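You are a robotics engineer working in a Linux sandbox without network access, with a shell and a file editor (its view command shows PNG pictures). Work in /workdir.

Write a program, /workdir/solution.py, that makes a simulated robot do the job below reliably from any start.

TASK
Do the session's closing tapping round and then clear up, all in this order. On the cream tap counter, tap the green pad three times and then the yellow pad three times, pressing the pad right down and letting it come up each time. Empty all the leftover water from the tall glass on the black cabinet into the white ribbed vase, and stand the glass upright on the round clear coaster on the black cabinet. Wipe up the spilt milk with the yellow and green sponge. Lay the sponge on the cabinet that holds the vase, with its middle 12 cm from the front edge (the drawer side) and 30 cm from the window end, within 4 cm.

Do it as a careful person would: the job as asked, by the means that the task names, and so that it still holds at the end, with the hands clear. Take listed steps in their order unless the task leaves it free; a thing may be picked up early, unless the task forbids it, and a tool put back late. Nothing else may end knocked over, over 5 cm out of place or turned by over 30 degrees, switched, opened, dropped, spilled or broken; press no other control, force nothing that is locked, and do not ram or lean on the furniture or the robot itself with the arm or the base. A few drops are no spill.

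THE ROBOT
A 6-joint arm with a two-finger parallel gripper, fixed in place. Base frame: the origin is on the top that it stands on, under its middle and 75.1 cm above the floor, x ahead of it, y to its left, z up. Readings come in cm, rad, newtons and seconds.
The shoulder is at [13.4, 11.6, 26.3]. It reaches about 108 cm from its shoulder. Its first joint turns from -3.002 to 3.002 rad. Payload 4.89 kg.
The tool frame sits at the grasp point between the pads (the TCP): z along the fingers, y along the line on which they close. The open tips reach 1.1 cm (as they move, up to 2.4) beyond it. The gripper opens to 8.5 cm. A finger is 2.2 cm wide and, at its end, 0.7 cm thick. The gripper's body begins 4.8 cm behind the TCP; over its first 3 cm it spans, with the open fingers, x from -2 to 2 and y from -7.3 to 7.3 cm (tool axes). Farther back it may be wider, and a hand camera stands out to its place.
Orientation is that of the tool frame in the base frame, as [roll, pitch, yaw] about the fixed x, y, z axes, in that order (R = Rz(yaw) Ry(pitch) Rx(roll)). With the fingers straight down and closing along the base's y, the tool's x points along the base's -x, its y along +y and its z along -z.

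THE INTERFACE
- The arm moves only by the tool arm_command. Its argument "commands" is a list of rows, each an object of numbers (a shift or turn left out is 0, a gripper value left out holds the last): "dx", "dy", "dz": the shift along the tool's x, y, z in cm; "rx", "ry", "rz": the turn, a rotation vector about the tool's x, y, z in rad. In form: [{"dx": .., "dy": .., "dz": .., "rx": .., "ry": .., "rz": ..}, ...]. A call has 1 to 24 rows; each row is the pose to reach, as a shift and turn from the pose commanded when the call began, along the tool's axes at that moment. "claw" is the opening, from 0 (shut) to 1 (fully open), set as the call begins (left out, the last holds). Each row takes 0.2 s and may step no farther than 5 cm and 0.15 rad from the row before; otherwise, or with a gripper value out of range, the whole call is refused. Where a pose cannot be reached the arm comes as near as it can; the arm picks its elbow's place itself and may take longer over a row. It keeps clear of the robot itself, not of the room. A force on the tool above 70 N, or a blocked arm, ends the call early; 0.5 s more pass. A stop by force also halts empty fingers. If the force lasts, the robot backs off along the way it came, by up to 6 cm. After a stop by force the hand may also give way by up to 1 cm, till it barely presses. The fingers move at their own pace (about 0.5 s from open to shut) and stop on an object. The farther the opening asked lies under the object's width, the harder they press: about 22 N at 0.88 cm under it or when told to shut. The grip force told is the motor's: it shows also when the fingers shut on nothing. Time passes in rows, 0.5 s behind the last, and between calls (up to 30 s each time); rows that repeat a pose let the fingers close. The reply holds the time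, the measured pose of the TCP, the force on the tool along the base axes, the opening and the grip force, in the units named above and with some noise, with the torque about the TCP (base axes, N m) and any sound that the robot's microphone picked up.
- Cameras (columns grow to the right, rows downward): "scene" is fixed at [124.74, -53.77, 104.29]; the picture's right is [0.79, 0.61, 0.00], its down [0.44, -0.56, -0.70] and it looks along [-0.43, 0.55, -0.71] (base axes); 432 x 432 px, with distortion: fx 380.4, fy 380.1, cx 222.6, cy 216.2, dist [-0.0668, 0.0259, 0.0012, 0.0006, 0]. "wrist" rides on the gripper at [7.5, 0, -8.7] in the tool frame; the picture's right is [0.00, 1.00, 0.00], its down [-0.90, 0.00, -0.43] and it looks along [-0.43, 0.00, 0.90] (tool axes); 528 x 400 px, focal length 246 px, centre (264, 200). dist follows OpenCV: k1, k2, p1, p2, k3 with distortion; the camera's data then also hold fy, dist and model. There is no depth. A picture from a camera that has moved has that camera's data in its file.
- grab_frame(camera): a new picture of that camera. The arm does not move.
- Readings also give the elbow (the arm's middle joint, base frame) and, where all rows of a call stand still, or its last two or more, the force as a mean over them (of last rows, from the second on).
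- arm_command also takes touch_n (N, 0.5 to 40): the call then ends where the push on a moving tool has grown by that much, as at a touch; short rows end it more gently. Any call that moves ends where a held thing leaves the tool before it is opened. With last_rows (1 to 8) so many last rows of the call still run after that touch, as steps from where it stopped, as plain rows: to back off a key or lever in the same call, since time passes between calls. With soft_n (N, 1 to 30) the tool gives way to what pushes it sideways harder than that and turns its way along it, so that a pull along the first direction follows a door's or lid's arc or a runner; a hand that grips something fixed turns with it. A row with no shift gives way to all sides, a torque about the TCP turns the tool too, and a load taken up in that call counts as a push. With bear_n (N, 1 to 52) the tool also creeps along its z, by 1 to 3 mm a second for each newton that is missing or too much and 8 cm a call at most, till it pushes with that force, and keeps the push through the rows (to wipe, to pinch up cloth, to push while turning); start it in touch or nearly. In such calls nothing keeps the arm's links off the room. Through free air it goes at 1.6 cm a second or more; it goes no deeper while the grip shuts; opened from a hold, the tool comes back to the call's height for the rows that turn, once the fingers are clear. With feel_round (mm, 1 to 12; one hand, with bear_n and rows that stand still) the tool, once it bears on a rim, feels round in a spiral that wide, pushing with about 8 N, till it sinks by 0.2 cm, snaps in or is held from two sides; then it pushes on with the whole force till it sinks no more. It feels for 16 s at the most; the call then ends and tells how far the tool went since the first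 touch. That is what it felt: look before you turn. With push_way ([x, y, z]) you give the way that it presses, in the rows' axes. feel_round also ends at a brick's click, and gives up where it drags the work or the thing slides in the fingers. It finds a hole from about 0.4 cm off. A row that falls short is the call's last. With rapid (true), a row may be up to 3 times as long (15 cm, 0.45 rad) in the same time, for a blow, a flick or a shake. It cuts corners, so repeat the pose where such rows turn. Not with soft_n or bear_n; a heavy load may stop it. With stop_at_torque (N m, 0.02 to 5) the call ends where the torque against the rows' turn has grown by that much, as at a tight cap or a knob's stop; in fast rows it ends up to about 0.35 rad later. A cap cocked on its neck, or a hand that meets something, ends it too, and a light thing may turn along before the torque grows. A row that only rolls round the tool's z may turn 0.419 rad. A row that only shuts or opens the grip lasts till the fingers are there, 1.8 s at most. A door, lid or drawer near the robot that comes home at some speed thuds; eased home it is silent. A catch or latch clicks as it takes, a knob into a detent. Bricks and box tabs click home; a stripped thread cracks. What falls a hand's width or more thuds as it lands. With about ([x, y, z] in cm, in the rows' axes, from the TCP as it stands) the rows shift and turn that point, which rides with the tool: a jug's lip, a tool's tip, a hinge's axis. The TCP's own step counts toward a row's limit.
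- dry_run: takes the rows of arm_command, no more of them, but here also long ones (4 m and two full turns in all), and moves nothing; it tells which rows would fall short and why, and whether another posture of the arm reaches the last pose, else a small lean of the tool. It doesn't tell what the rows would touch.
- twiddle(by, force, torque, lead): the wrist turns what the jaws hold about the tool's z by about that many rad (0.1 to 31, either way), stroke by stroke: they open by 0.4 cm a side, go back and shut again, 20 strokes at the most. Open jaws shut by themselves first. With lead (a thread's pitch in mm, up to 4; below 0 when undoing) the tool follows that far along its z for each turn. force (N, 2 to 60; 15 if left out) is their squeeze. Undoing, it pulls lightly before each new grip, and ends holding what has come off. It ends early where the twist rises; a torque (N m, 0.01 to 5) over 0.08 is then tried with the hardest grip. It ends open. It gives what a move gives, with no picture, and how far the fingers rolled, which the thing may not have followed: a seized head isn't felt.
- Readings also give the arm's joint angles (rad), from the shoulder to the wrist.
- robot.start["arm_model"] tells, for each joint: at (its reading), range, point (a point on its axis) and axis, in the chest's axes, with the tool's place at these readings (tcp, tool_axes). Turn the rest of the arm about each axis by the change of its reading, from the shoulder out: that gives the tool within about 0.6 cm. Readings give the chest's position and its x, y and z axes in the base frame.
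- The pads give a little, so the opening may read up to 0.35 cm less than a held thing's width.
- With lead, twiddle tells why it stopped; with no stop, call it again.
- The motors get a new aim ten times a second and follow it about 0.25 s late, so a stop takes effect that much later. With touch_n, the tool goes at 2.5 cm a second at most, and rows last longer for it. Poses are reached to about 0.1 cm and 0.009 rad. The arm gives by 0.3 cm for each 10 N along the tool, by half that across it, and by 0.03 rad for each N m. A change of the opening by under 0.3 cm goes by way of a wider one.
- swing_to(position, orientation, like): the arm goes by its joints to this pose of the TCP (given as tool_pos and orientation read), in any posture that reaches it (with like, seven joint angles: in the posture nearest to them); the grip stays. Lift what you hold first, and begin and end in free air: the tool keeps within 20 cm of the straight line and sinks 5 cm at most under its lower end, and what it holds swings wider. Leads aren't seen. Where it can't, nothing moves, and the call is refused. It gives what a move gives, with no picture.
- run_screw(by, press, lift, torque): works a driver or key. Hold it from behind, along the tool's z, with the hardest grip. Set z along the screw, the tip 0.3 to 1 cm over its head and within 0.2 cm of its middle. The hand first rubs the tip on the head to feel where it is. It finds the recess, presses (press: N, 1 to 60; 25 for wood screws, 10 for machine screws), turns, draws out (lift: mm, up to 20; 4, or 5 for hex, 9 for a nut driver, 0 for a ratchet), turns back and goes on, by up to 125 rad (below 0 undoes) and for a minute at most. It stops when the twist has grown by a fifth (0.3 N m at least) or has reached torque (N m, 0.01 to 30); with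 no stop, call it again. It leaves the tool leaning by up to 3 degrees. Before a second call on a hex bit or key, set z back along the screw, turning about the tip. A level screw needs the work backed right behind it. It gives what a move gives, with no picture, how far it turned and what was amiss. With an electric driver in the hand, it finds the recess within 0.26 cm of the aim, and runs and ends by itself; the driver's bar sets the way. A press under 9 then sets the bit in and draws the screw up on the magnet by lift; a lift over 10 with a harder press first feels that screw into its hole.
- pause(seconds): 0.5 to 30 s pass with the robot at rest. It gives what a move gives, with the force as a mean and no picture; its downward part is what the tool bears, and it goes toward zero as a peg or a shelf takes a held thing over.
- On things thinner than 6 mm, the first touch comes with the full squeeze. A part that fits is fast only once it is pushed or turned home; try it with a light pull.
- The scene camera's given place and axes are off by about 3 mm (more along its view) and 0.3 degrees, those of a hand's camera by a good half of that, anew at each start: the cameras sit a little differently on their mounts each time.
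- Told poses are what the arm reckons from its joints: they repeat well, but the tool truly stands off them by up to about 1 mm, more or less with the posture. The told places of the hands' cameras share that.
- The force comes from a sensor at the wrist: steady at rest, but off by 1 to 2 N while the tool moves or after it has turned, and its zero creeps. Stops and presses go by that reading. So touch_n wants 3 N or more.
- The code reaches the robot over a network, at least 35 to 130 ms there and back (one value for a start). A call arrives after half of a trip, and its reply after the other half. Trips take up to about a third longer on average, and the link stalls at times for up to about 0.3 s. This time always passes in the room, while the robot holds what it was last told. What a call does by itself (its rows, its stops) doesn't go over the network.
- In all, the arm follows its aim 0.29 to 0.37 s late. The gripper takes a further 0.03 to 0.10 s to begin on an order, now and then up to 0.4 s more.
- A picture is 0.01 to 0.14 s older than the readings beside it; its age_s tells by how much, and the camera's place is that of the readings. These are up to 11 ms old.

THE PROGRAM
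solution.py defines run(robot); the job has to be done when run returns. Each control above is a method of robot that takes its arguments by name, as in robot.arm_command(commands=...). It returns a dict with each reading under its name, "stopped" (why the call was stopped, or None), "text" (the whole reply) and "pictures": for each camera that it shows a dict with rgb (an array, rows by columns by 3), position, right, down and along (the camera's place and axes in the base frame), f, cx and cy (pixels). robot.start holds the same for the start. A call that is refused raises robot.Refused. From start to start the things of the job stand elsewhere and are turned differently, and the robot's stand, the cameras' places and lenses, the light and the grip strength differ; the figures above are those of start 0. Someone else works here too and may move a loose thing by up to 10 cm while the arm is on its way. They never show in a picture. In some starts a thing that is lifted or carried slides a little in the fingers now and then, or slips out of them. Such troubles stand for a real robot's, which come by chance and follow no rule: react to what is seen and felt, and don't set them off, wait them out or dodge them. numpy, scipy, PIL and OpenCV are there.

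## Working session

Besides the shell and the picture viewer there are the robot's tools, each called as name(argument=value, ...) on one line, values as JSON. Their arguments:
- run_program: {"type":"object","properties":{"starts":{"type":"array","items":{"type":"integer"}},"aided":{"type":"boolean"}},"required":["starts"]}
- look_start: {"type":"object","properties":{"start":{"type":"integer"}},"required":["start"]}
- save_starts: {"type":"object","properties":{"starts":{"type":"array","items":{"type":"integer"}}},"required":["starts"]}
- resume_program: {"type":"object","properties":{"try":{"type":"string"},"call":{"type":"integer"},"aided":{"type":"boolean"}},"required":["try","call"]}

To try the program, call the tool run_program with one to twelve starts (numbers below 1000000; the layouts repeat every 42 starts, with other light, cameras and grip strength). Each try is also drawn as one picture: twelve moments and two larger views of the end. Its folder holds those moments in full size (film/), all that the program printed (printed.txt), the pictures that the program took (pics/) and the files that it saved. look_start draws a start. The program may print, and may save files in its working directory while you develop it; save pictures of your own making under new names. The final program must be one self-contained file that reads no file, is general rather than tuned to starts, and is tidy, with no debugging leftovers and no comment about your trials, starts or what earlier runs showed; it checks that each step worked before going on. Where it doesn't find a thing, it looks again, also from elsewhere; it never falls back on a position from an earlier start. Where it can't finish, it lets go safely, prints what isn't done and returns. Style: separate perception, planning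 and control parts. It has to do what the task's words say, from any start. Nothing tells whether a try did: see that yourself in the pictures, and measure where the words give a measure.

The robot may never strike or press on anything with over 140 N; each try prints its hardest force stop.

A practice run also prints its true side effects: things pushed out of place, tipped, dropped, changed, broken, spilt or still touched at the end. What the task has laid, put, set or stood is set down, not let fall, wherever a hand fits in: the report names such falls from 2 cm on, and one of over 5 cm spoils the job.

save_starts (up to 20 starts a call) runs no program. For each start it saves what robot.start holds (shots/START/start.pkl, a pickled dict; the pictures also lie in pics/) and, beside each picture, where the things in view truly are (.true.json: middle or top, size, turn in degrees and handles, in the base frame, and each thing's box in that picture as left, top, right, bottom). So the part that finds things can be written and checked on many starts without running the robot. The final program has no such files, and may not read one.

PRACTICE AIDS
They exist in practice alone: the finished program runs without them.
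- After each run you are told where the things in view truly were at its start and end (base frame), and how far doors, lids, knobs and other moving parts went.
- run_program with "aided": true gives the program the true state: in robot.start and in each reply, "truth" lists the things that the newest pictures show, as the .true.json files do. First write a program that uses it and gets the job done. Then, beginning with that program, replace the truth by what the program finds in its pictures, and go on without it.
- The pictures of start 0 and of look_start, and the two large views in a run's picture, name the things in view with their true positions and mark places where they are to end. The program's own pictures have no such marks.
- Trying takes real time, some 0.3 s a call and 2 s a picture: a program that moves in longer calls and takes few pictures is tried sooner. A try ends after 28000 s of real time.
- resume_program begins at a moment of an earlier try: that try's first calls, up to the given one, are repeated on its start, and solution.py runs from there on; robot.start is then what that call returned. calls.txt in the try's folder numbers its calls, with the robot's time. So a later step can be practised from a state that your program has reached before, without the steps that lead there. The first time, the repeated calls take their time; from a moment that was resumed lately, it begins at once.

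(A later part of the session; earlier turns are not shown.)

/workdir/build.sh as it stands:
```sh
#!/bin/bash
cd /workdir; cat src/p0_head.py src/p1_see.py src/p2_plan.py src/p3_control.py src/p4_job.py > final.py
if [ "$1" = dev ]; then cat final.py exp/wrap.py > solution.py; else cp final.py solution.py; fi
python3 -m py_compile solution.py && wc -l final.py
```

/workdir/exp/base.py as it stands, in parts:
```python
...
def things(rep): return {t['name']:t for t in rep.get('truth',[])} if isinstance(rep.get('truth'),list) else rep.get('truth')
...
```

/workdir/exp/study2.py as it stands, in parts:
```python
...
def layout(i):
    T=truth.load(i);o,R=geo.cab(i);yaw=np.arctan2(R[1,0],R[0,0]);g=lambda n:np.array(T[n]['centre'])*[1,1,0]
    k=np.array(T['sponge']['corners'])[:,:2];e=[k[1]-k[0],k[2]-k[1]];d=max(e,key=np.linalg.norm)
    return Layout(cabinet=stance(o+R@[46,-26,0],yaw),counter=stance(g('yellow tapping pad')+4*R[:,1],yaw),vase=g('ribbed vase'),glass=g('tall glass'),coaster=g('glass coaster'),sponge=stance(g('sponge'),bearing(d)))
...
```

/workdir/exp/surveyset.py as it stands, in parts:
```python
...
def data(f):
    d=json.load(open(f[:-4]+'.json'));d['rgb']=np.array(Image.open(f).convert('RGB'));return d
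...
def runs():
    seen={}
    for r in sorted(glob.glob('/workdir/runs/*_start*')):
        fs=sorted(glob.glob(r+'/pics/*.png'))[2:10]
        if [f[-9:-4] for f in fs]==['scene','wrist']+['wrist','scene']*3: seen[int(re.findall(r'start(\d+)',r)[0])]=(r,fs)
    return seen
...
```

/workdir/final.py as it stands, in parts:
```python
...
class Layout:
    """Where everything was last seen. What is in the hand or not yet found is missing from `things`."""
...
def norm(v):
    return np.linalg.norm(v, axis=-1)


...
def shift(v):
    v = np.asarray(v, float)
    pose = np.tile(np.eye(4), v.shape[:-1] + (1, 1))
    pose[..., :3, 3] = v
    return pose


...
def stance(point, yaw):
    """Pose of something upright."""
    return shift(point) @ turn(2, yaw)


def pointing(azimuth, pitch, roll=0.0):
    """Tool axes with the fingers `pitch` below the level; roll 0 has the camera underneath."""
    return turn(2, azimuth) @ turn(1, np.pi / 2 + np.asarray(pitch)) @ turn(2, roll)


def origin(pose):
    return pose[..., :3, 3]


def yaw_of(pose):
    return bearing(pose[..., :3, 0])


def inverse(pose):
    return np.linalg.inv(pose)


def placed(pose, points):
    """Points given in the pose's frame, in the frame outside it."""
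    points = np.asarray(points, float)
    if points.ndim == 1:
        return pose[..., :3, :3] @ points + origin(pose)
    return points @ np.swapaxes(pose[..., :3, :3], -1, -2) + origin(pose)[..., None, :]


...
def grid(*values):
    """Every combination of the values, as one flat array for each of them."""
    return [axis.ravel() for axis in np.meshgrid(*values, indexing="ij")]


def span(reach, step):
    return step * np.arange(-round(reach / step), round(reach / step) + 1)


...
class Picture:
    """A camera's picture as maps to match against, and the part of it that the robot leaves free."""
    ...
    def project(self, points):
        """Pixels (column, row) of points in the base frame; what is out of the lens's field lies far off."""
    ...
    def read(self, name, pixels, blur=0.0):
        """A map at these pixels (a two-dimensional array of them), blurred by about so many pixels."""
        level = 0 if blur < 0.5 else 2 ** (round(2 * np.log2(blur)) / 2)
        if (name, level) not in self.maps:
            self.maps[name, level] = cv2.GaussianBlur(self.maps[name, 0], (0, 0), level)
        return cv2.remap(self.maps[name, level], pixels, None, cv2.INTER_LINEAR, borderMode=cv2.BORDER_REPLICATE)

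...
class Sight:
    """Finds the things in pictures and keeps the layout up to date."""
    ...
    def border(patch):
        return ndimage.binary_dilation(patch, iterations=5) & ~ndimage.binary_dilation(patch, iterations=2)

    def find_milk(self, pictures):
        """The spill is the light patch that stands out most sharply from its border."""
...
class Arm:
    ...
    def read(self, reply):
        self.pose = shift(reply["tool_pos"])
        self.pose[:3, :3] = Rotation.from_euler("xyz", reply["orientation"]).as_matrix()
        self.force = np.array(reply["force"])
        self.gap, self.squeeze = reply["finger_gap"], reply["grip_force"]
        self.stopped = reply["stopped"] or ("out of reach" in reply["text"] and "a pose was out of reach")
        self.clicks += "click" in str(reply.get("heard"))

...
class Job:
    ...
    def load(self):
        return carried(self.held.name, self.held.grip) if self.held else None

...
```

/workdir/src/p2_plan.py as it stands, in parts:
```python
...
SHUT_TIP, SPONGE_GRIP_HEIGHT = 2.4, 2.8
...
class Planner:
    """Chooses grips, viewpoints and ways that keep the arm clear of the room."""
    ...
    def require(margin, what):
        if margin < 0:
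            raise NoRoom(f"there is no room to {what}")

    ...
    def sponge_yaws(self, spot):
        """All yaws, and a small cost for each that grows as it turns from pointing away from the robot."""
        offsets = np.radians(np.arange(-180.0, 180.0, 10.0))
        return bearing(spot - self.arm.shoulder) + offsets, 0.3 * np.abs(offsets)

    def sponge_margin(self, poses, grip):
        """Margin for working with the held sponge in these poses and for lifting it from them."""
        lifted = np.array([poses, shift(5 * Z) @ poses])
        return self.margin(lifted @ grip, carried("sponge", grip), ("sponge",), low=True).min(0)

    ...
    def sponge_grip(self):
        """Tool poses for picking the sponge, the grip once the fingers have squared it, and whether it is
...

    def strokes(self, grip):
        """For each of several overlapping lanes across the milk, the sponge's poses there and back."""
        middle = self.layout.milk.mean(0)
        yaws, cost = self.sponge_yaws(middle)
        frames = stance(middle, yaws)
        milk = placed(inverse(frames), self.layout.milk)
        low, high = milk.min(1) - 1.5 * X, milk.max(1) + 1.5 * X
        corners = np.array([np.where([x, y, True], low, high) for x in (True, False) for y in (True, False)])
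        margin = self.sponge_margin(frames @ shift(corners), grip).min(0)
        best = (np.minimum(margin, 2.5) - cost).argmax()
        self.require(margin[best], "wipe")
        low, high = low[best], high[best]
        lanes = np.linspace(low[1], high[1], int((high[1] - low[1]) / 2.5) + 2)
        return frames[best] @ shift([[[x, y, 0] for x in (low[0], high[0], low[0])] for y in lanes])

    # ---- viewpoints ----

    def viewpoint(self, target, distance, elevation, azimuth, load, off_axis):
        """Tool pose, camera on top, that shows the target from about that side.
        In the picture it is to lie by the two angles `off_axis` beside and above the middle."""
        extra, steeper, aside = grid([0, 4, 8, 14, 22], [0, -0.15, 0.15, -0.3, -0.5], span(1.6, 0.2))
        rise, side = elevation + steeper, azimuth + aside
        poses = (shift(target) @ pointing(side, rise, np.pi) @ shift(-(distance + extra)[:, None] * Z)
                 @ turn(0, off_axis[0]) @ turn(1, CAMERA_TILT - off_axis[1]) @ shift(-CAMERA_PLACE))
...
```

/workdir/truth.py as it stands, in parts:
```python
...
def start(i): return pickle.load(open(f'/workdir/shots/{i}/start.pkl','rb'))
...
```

```bash
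cd /workdir && cp -r src src_v047 && python3 - <<'E'
p='src/p2_plan.py';s=open(p).read()
a=s.index('    def strokes(self, grip):');b=s.index('    # ---- viewpoints ----')
s=s[:a]+'''    def strokes(self, grip):
        """For each of several overlapping lanes across the milk, the sponge's poses there and back.
        Where room is short the lanes are set aside a little, and the sponge's rim takes the milk's border."""
        middle = self.layout.milk.mean(0)
        yaws, turning = self.sponge_yaws(middle)
        milk = placed(inverse(stance(middle, yaws)), self.layout.milk)
        low, high = milk.min(1) - 1.5 * X, milk.max(1) + 1.5 * X
        corners = np.array([np.where([x, y, True], low, high) for x in (True, False) for y in (True, False)])
        asides = np.array(grid(span(3.0, 1.0), span(1.5, 0.75), [0.0])).T[:, None]
        frames = stance(middle, yaws) @ shift(asides)
        margin = self.sponge_margin(frames @ shift(corners[:, None]), grip).min(0)
        liking = np.minimum(margin, 2.5) + 2 * np.minimum(margin, 1.0) - turning - 1.2 * norm(asides * [1, 1.3, 0])
        aside, yaw = np.unravel_index(liking.argmax(), liking.shape)
        self.require(margin[aside, yaw], "wipe")
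        low, high = low[yaw], high[yaw]
        lanes = np.linspace(low[1], high[1], int((high[1] - low[1]) / 2.5) + 2)
        return frames[aside, yaw] @ shift([[[x, y, 0] for x in (low[0], high[0], low[0])] for y in lanes])

'''+s[b:]
open(p,'w').write(s)
E
cat > exp/t_wipeall.py <<'E'
from exp.surveyset import *
import sys,time
from multiprocessing import Pool
def one(a):
    n,(r,fs)=a;K,P,T,cab=load(n,fs)
    lay=Layout(cab,dict(T),None,True);S=Sight(lay)
    S.find_milk(P[2:])
    if lay.milk is None: return n%42,9,'%d no milk'%n
    lay.things['glass']=lay.things['coaster'];PL=Planner(K,lay)
    way,grip,firm=PL.sponge_grip();lay.things.pop('sponge')
    if not firm: grip=shift(SPONGE_GRIP_HEIGHT * Z) @ pointing(0.0, 1.2, np.pi)
    M=[];PL.require=lambda m,w:M.append(m)
    t=time.process_time();L=PL.strokes(grip);t=time.process_time()-t
    fr=stance(origin(L[:,:2]).reshape(-1,3).mean(0),yaw_of(L[0,0]));m=placed(inverse(fr),lay.milk);off=-(m.min(0)+m.max(0))/2
    return n%42,M[-1],'%6d lay %2d margin %.1f aside %s yaw %.0f lanes %d area %.0f  %.2fs'%(n,n%42,M[-1],off[:2].round(2),np.degrees(yaw_of(inverse(cab)@L[0,0])),len(L),len(lay.milk)*.16,t)
if __name__=='__main__':
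    with Pool(2) as p: R=p.map(one,list(runs().items()),1)
    for _,m,t in sorted(R): print(t)
E
./py exp/t_wipeall.py; ./py exp/endshow.py '047*'
```

```text
  1008 lay  0 margin 2.3 aside [-0. -0.] yaw 9 lanes 4 area 46  0.34s
883008 lay  0 margin 2.4 aside [-0. -0.] yaw 9 lanes 4 area 47  0.33s
  1513 lay  1 margin 0.9 aside [ 0. -0.] yaw 5 lanes 4 area 48  0.35s
     1 lay  1 margin 1.3 aside [-0. -0.] yaw 5 lanes 4 area 52  0.33s
772339 lay  1 margin 1.9 aside [1. 0.] yaw 5 lanes 4 area 46  0.29s
814256 lay  2 margin 2.3 aside [-0. -0.] yaw -81 lanes 5 area 49  0.35s
  2018 lay  2 margin 2.3 aside [0. 0.] yaw -81 lanes 5 area 48  0.34s
354063 lay  3 margin 1.2 aside [0.   0.75] yaw -95 lanes 5 area 48  0.35s
210003 lay  3 margin 1.3 aside [-1.   -0.75] yaw 125 lanes 5 area 47  0.32s
846051 lay  3 margin 1.3 aside [-1.   -0.75] yaw 125 lanes 5 area 45  0.33s
752980 lay  4 margin 2.5 aside [-0.  0.] yaw -1 lanes 4 area 48  0.34s
495940 lay  4 margin 2.5 aside [-0. -0.] yaw -1 lanes 4 area 46  0.35s
202991 lay  5 margin 1.9 aside [-0.  0.] yaw 39 lanes 4 area 48  0.33s
731981 lay  5 margin 1.9 aside [-0. -0.] yaw 39 lanes 4 area 47  0.34s
 42426 lay  6 margin 2.3 aside [ 0. -0.] yaw 5 lanes 4 area 49  0.34s
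566712 lay  6 margin 2.3 aside [-0. -0.] yaw 5 lanes 4 area 47  0.34s
294048 lay  6 margin 2.3 aside [-0.  0.] yaw 5 lanes 4 area 47  0.30s
     7 lay  7 margin 2.2 aside [-0. -0.] yaw -51 lanes 5 area 49  0.36s
643321 lay  7 margin 2.3 aside [-0. -0.] yaw -81 lanes 5 area 47  0.34s
345248 lay  8 margin 1.7 aside [-0. -0.] yaw -25 lanes 5 area 44  0.33s
     8 lay  8 margin 1.9 aside [-0. -0.] yaw -34 lanes 5 area 46  0.38s
 84470 lay  8 margin 2.1 aside [-0.  0.] yaw -34 lanes 5 area 42  0.36s
  1311 lay  9 margin 1.0 aside [ 0. -0.] yaw -91 lanes 5 area 47  0.36s
 66873 lay  9 margin 1.4 aside [ 0. -0.] yaw 89 lanes 5 area 42  0.36s
     9 lay  9 margin 1.5 aside [-0.  0.] yaw 89 lanes 5 area 49  0.35s
    10 lay 10 margin 0.8 aside [-0.  0.] yaw -1 lanes 4 area 48  0.35s
    52 lay 10 margin 0.8 aside [ 0. -0.] yaw -0 lanes 4 area 48  0.34s
462136 lay 10 margin 0.9 aside [-0.  0.] yaw -1 lanes 4 area 50  0.30s
  1816 lay 10 margin 0.9 aside [-0.  0.] yaw -1 lanes 4 area 47  0.34s
353650 lay 10 margin 0.9 aside [-0. -0.] yaw -1 lanes 4 area 48  0.33s
875585 lay 11 margin 1.9 aside [-0. -0.] yaw 25 lanes 4 area 47  0.34s
 73889 lay 11 margin 2.0 aside [-0.  0.] yaw 36 lanes 4 area 45  0.35s
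    11 lay 11 margin 2.5 aside [ 0. -0.] yaw 86 lanes 5 area 46  0.33s
218370 lay 12 margin 2.1 aside [-0.  0.] yaw 36 lanes 4 area 45  0.35s
    13 lay 13 margin 1.3 aside [-0. -0.] yaw -91 lanes 5 area 47  0.33s
158311 lay 13 margin 1.4 aside [-0. -0.] yaw 89 lanes 5 area 49  0.36s
179773 lay 13 margin 2.1 aside [-0.  0.] yaw -90 lanes 5 area 43  0.33s
    56 lay 14 margin 2.3 aside [-0.  0.] yaw 9 lanes 4 area 48  0.33s
614726 lay 14 margin 2.3 aside [ 0. -0.] yaw 9 lanes 4 area 45  0.36s
496244 lay 14 margin 2.4 aside [0. 0.] yaw 9 lanes 4 area 44  0.33s
    14 lay 14 margin 2.4 aside [-0.  0.] yaw 9 lanes 4 area 48  0.34s
    57 lay 15 margin 2.1 aside [-0.  0.] yaw 9 lanes 4 area 49  0.33s
514179 lay 15 margin 2.3 aside [-0. -0.] yaw 9 lanes 4 area 47  0.34s
648076 lay 16 margin 1.9 aside [-0.  0.] yaw 19 lanes 4 area 47  0.36s
  1109 lay 17 margin 2.1 aside [ 0. -0.] yaw 9 lanes 4 area 49  0.34s
133367 lay 17 margin 2.3 aside [-0. -0.] yaw 9 lanes 4 area 48  0.34s
    17 lay 17 margin 2.3 aside [ 0. -0.] yaw 9 lanes 4 area 47  0.33s
    59 lay 17 margin 2.4 aside [-0. -0.] yaw 9 lanes 4 area 51  0.36s
  9846 lay 18 margin 2.3 aside [ 0. -0.] yaw 9 lanes 4 area 48  0.33s
  1614 lay 18 margin 2.4 aside [ 0. -0.] yaw 9 lanes 4 area 43  0.32s
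    60 lay 18 margin 2.4 aside [-0. -0.] yaw 10 lanes 4 area 44  0.35s
465211 lay 19 margin 2.3 aside [-0. -0.] yaw 2 lanes 4 area 46  0.29s
    61 lay 19 margin 2.4 aside [-0. -0.] yaw 2 lanes 5 area 48  0.31s
546313 lay 19 margin 2.4 aside [0. 0.] yaw 2 lanes 4 area 46  0.34s
  2119 lay 19 margin 2.4 aside [-0. -0.] yaw 2 lanes 4 area 47  0.36s
    19 lay 19 margin 2.4 aside [-0.  0.] yaw 2 lanes 4 area 44  0.32s
341858 lay 20 margin 2.1 aside [-0. -0.] yaw 9 lanes 4 area 51  0.33s
    62 lay 20 margin 2.3 aside [-0.  0.] yaw 9 lanes 4 area 46  0.30s
    20 lay 20 margin 2.3 aside [-0. -0.] yaw 9 lanes 4 area 47  0.34s
121779 lay 21 margin 2.5 aside [-0. -0.] yaw -1 lanes 4 area 48  0.35s
526533 lay 21 margin 2.5 aside [0. 0.] yaw -1 lanes 4 area 49  0.34s
624688 lay 22 margin 2.5 aside [-0.  0.] yaw 5 lanes 4 area 47  0.30s
176884 lay 22 margin 2.5 aside [-0.  0.] yaw 5 lanes 4 area 47  0.32s
    22 lay 22 margin 2.5 aside [0. 0.] yaw 5 lanes 4 area 49  0.33s
386843 lay 23 margin 2.1 aside [-0. -0.] yaw 9 lanes 4 area 44  0.33s
    65 lay 23 margin 2.4 aside [0. 0.] yaw 89 lanes 5 area 44  0.32s
750857 lay 23 margin 2.4 aside [0. 0.] yaw 9 lanes 4 area 44  0.33s
142866 lay 24 margin 2.1 aside [ 0. -0.] yaw 9 lanes 4 area 45  0.33s
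647370 lay 24 margin 2.3 aside [-0. -0.] yaw 10 lanes 4 area 41  0.34s
314227 lay 25 margin 2.3 aside [-0. -0.] yaw 2 lanes 4 area 41  0.36s
    67 lay 25 margin 2.3 aside [0. 0.] yaw -8 lanes 4 area 46  0.31s
    25 lay 25 margin 2.4 aside [-0. -0.] yaw -8 lanes 4 area 47  0.33s
792397 lay 25 margin 2.4 aside [-0. -0.] yaw -8 lanes 5 area 48  0.32s
  1412 lay 26 margin 1.6 aside [-0. -0.] yaw 6 lanes 4 area 47  0.32s
 30224 lay 26 margin 1.7 aside [-0.  0.] yaw 5 lanes 4 area 46  0.33s
  1917 lay 27 margin 2.3 aside [ 0. -0.] yaw 9 lanes 4 area 46  0.35s
694959 lay 27 margin 2.5 aside [-0.  0.] yaw 9 lanes 4 area 48  0.35s
806554 lay 28 margin 2.5 aside [ 0. -0.] yaw -1 lanes 4 area 44  0.32s
345688 lay 28 margin 2.5 aside [ 0. -0.] yaw -1 lanes 4 area 49  0.34s
568709 lay 29 margin 0.9 aside [-0.   -0.75] yaw 89 lanes 5 area 49  0.33s
    71 lay 29 margin 1.0 aside [ 0.   -0.75] yaw 109 lanes 5 area 44  0.33s
 20567 lay 29 margin 1.0 aside [-0.   -0.75] yaw 110 lanes 5 area 43  0.33s
    29 lay 29 margin 1.3 aside [-0.    0.75] yaw -91 lanes 5 area 46  0.32s
608274 lay 30 margin 1.9 aside [ 0. -0.] yaw 9 lanes 5 area 51  0.34s
300792 lay 30 margin 2.3 aside [-0.  0.] yaw 9 lanes 4 area 46  0.33s
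 60931 lay 31 margin 2.3 aside [ 0. -0.] yaw 6 lanes 4 area 45  0.32s
564259 lay 31 margin 2.3 aside [ 0. -0.] yaw 5 lanes 4 area 41  0.32s
143252 lay 32 margin 2.1 aside [ 0. -0.] yaw 9 lanes 4 area 49  0.34s
387188 lay 32 margin 2.1 aside [-0.  0.] yaw 9 lanes 4 area 48  0.33s
253125 lay 33 margin 2.6 aside [ 0. -0.] yaw -1 lanes 4 area 51  0.33s
541539 lay 33 margin 2.7 aside [-0. -0.] yaw -1 lanes 4 area 48  0.33s
  1210 lay 34 margin 2.3 aside [-0. -0.] yaw 9 lanes 4 area 49  0.35s
    34 lay 34 margin 2.3 aside [ 0. -0.] yaw 9 lanes 4 area 48  0.32s
 90208 lay 34 margin 2.3 aside [-0.  0.] yaw 9 lanes 4 area 48  0.33s
  1715 lay 35 margin 2.3 aside [0. 0.] yaw 4 lanes 4 area 42  0.35s
    35 lay 35 margin 2.3 aside [-0.  0.] yaw 6 lanes 4 area 45  0.33s
714497 lay 35 margin 2.3 aside [-0. -0.] yaw 5 lanes 4 area 48  0.33s
741629 lay 35 margin 2.3 aside [-0. -0.] yaw 5 lanes 4 area 48  0.34s
159174 lay 36 margin 0.9 aside [-0.  0.] yaw 89 lanes 5 area 45  0.35s
538518 lay 36 margin 1.2 aside [ 0.   -0.75] yaw 89 lanes 5 area 45  0.35s
184543 lay 37 margin 2.0 aside [-0.  0.] yaw 1 lanes 4 area 47  0.33s
    37 lay 37 margin 2.0 aside [0. 0.] yaw 1 lanes 4 area 47  0.32s
800767 lay 37 margin 2.2 aside [-0. -0.] yaw 0 lanes 5 area 46  0.35s
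505382 lay 38 margin 2.5 aside [-0.  0.] yaw -1 lanes 4 area 46  0.34s
222176 lay 38 margin 2.5 aside [-0.  0.] yaw -1 lanes 4 area 49  0.32s
101553 lay 39 margin 2.3 aside [-0.  0.] yaw 9 lanes 4 area 38  0.32s
    82 lay 40 margin 2.3 aside [-0. -0.] yaw 9 lanes 4 area 48  0.34s
743356 lay 40 margin 2.3 aside [ 0. -0.] yaw 9 lanes 4 area 47  0.29s
    40 lay 40 margin 2.3 aside [ 0. -0.] yaw 9 lanes 4 area 45  0.33s
  4996 lay 40 margin 2.4 aside [ 0. -0.] yaw 9 lanes 4 area 49  0.35s
    41 lay 41 margin 1.3 aside [1. 0.] yaw 5 lanes 4 area 45  0.31s
193535 lay 41 margin 1.6 aside [1. 0.] yaw 5 lanes 4 area 45  0.32s
662591 lay 41 margin 1.8 aside [ 2. -0.] yaw 5 lanes 4 area 46  0.30s
```

View /workdir/tmp/a.png

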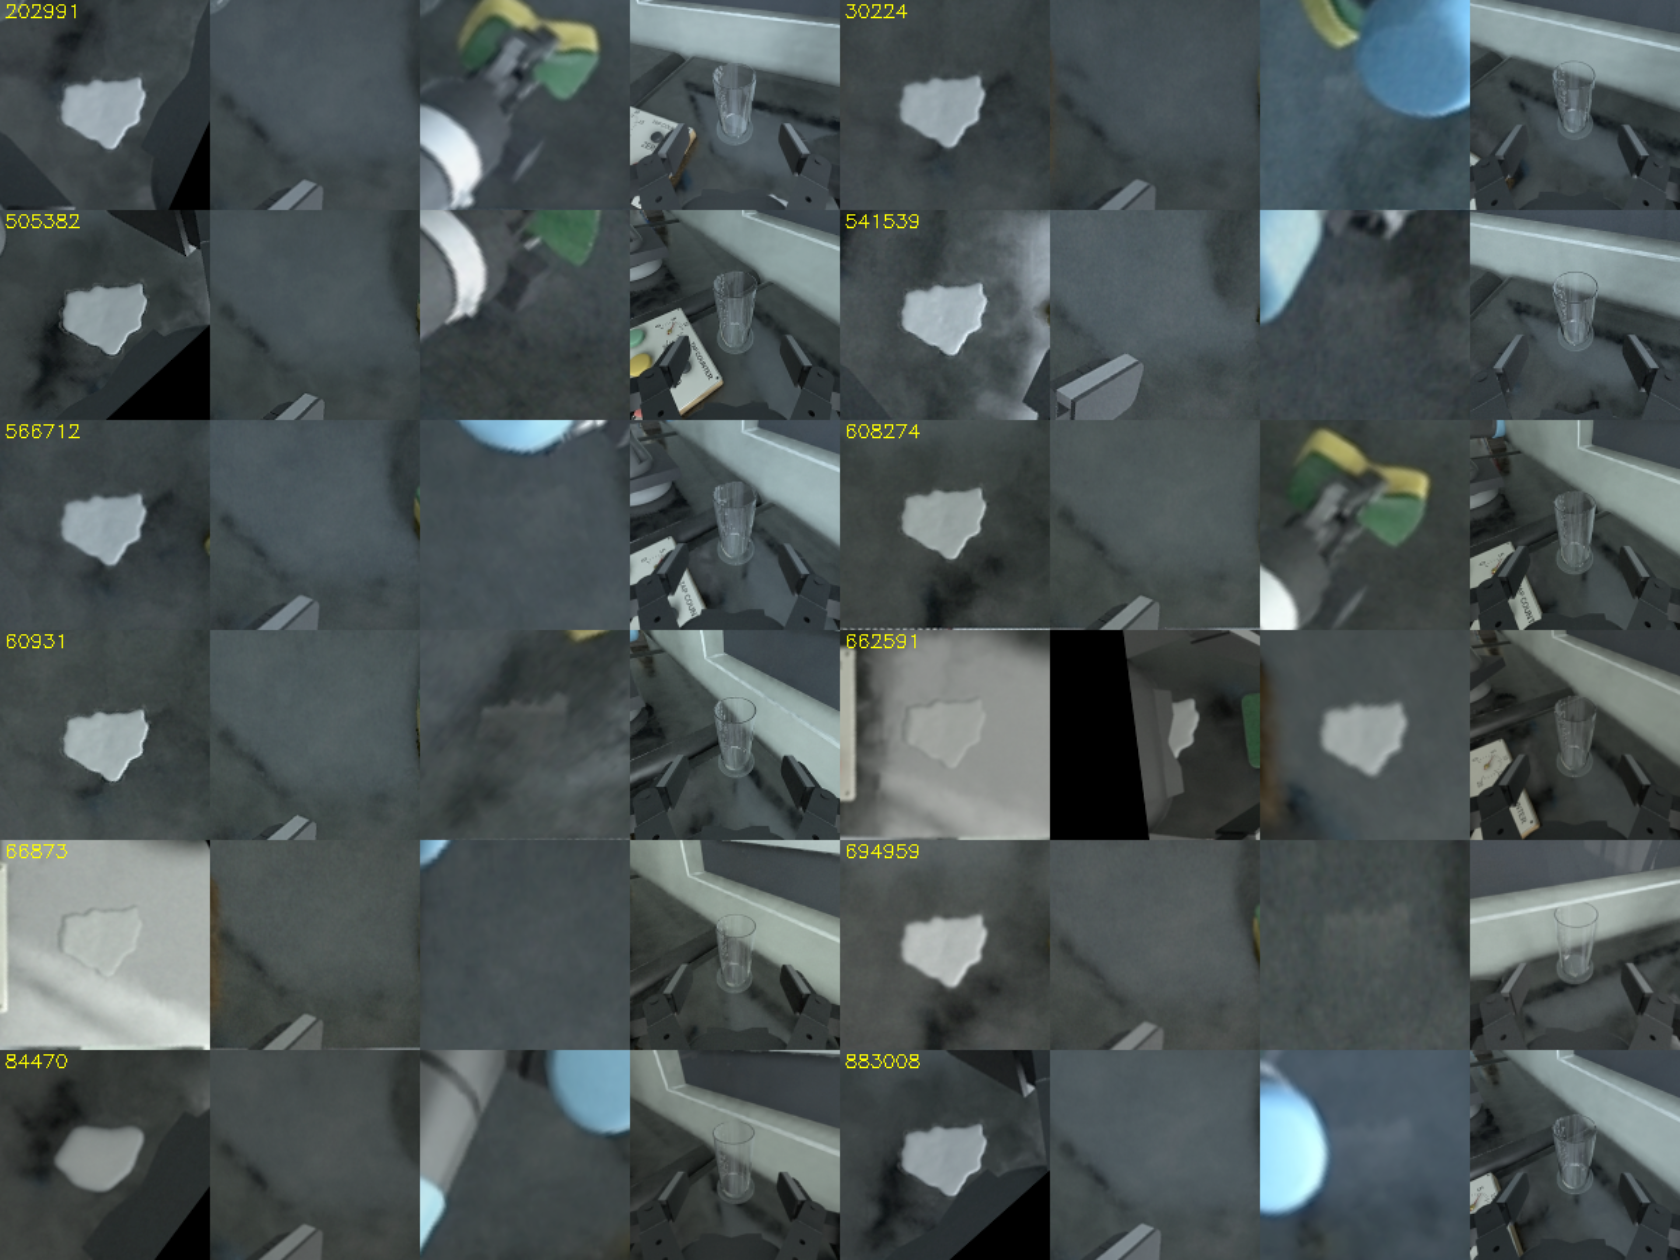

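```bash
cd /workdir && cat exp/endshow.py; time ./py exp/fake.py 0 1 0 | tail -45
```

```text
# from any run (final or dev): crops of the milk before / at the end, and of the glass before / on the coaster
from exp.surveyset import *
import sys
rows=[]
def top(d,cab,c,half=11,px=150):
    g=np.linspace(-half,half,px);x,y=np.meshgrid(g,-g);P=Picture(d)
    pix=P.project(placed(cab,np.stack([x+c[0],y+c[1],0*x],-1)).astype(np.float32))
    return cv2.remap(d['rgb'],pix.astype(np.float32),None,cv2.INTER_LINEAR)
for r in sorted(glob.glob('/workdir/runs/'+sys.argv[1])):
    n=int(re.findall(r'start(\d+)',r)[0]);fs=sorted(glob.glob(r+'/pics/*.png'))
    K,P,T,cab=load(n,fs[2:10]);lay=Layout(cab,{k:v for k,v in T.items() if k!='coaster'});Sight(lay).find_milk(P[2:])
    c=placed(inverse(cab),lay.milk.mean(0));W=[f for f in fs if 'wrist' in f]
    def seen(f):
        d=data(f);return Picture(d).without_fingers(8.5).shows(Picture(d).project(lay.milk[None].astype(np.float32))).mean()
    first=max(W[2:5],key=seen);last=max(W[-3:][::-1],key=lambda f:round(seen(f),1))
    ims=[top(data(first),cab,c),top(data(last),cab,c),top(data([f for f in fs if 'scene' in f][-1]),cab,c)]
    # the picture after letting go of the glass: the last one from near the coaster
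    g=origin(T['coaster'])+8*Z;near=[f for f in W if 14<norm(np.array(data(f)['position'])-g)<30 and unit(g-data(f)['position'])@data(f)['along']>0.85]
    d=data(near[-1]);ims.append(cv2.resize(d['rgb'][:,64:464],(150,150),interpolation=cv2.INTER_AREA))
    im=(255*(np.hstack(ims)/255)**0.75).astype(np.uint8);cv2.putText(im,str(n),(3,12),0,0.45,(255,255,0),1);rows.append(im)
while len(rows)%2: rows.append(0*rows[0])
Image.fromarray(cv2.resize(np.vstack([np.hstack(rows[i:i+2]) for i in range(0,len(rows),2)]),None,fx=1.4,fy=1.4)).save('tmp/a.png')
 0/0 ok t 206 picks 1 minmargin 1.4  
 1/0 ok t 227 picks 2 minmargin 0.1  
 2/0 ok t 191 picks 1 minmargin 1.4  
 3/0 ok t 189 picks 1 minmargin 0.1  
 4/0 ok t 201 picks 1 minmargin 1.0  
 5/0 ok t 210 picks 1 minmargin 1.0  
 6/0 ok t 194 picks 1 minmargin 0.8  
 7/0 ok t 206 picks 1 minmargin 1.4  
 8/0 ok t 192 picks 1 minmargin 0.1  
 9/0 ok t 193 picks 1 minmargin 0.7  
10/0 ok t 216 picks 2 minmargin 1.0  
11/0 ok t 209 picks 1 minmargin 0.7  
12/0 ok t 192 picks 1 minmargin 1.4  
13/0 ok t 198 picks 1 minmargin 0.1  
14/0 ok t 210 picks 2 minmargin 1.4  
15/0 ok t 222 picks 2 minmargin 1.4  
16/0 ok t 194 picks 1 minmargin -0.0 ['one', 'run', 'attempt', 'survey', 'feel'] 
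17/0 ok t 228 picks 2 minmargin 1.4  
18/0 ok t 229 picks 2 minmargin 0.1  
19/0 ok t 226 picks 2 minmargin 0.7  
20/0 ok t 220 picks 2 minmargin 0.3  
21/0 ok t 199 picks 1 minmargin 1.4  
22/0 ok t 233 picks 2 minmargin 0.7  
23/0 ok t 191 picks 1 minmargin 1.0  
24/0 ok t 203 picks 1 minmargin 0.1  
25/0 ok t 192 picks 1 minmargin 0.6  
26/0 ok t 187 picks 1 minmargin 1.4  
27/0 ok t 193 picks 1 minmargin 0.1  
28/0 ok t 191 picks 1 minmargin 1.0  
29/0 ok t 206 picks 1 minmargin 0.5  
30/0 ok t 193 picks 1 minmargin 1.4  
31/0 ok t 207 picks 1 minmargin 0.1  
32/0 ok t 191 picks 1 minmargin 1.2  
33/0 ok t 200 picks 1 minmargin 1.2  
34/0 ok t 225 picks 2 minmargin 0.7  
35/0 ok t 233 picks 2 minmargin 0.5  
36/0 ok t 218 picks 1 minmargin 0.9  
37/0 ok t 187 picks 1 minmargin 0.6  
38/0 ok t 195 picks 1 minmargin 1.0  
39/0 ok t 213 picks 1 minmargin 1.3  
40/0 ok t 224 picks 2 minmargin 1.4  
41/0 ok t 198 picks 1 minmargin 1.1  
42 of 42
real	3m20.608s
user	6m24.676s
sys	0m4.213s
```

```bash
cd /workdir && cat > exp/t_smear.py <<'E'
from exp.surveyset import *
import sys
def top(d,cab,c,half=9,px=200):
    g=np.linspace(-half,half,px);x,y=np.meshgrid(g,-g);P=Picture(d)
    pix=P.project(placed(cab,np.stack([x+c[0],y+c[1],0*x],-1)).astype(np.float32))
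    return cv2.remap(d['rgb'],pix.astype(np.float32),None,cv2.INTER_LINEAR)
rows=[]
for n in map(int,sys.argv[1:]):
    r=sorted(glob.glob('/workdir/runs/*_start%d'%n))[-1];fs=sorted(glob.glob(r+'/pics/*.png'))
    K,P,T,cab=load(n,fs[2:10]);lay=Layout(cab,{k:v for k,v in T.items() if k!='coaster'});Sight(lay).find_milk(P[2:])
    c=placed(inverse(cab),lay.milk.mean(0))
    use=[fs[7]]+fs[-7:];ims=[]
    for f in use:
        im=top(data(f),cab,c).astype(np.float32);m=np.median(im);im=np.clip((im-m)*4+110,0,255).astype(np.uint8)
        cv2.putText(im,'%d %s'%(n,os.path.basename(f)[:-4]),(3,12),0,0.42,(255,255,0),1);ims.append(im)
    rows.append(np.hstack(ims))
Image.fromarray(np.vstack(rows)).save('tmp/a.png')
E
./py exp/t_smear.py 60931 694959 883008 541539 566712; tail -22 runs/047_start60931/calls.txt
```

```text
118 195.0 s arm_command
119 199.4 s arm_command
120 200.9 s arm_command
121 202.9 s pause
122 206.2 s arm_command
123 210.4 s arm_command
124 215.1 s arm_command
125 219.7 s arm_command
126 224.4 s arm_command
127 225.8 s arm_command
128 229.7 s arm_command
129 229.7 s grab_frame
130 229.8 s grab_frame
131 233.7 s arm_command
132 235.2 s arm_command
133 237.2 s pause
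134 240.2 s arm_command
135 242.2 s arm_command
136 244.1 s arm_command
137 244.1 s grab_frame
138 247.7 s arm_command
139 247.7 s grab_frame
```

View /workdir/tmp/a.png

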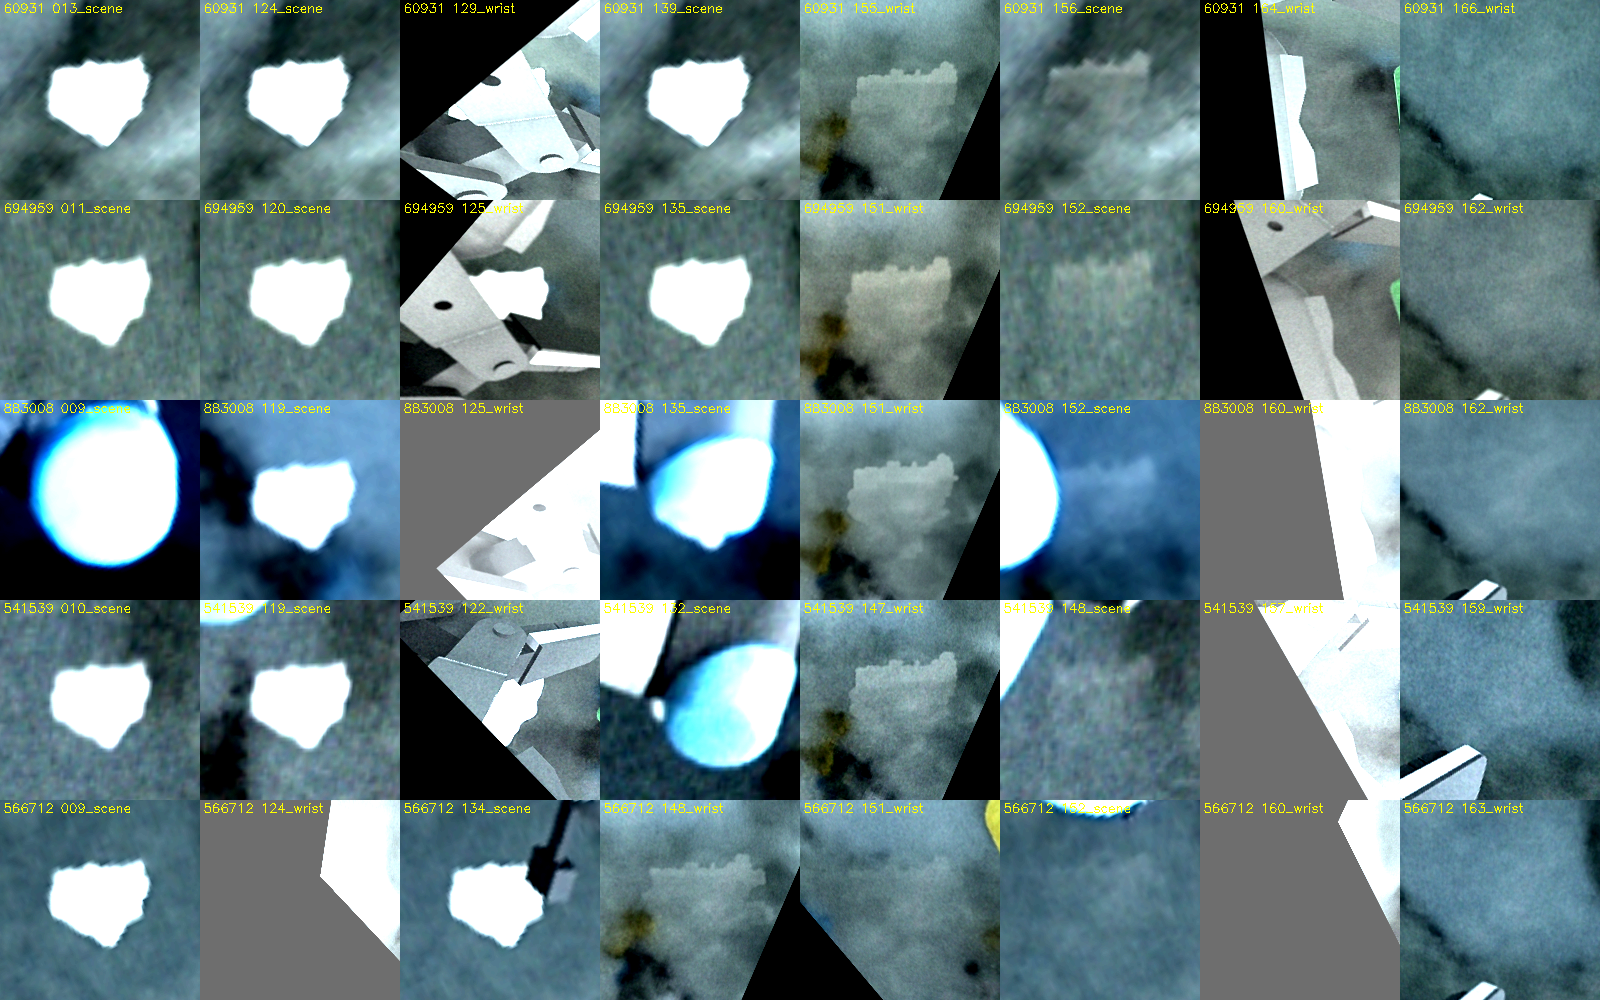

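```bash
cd /workdir && ./build.sh && awk 'length>120' solution.py | wc -l && python3 - <<'E'
import random,os,re
used={int(re.findall(r'start(\d+)',d)[0]) for d in os.listdir('runs') if 'start' in d}
random.seed(4801)
out=[]
for l in (41,41,3,3,29,29,36,1,10,9,13):
    while True:
        n=42*random.randrange(100,23800)+l
        if n not in used: out.append(n);break
print(out)
E
```

```text
1615 final.py
0
[350111, 364055, 848067, 961341, 174329, 566861, 730038, 448603, 927538, 298461, 212617]
```

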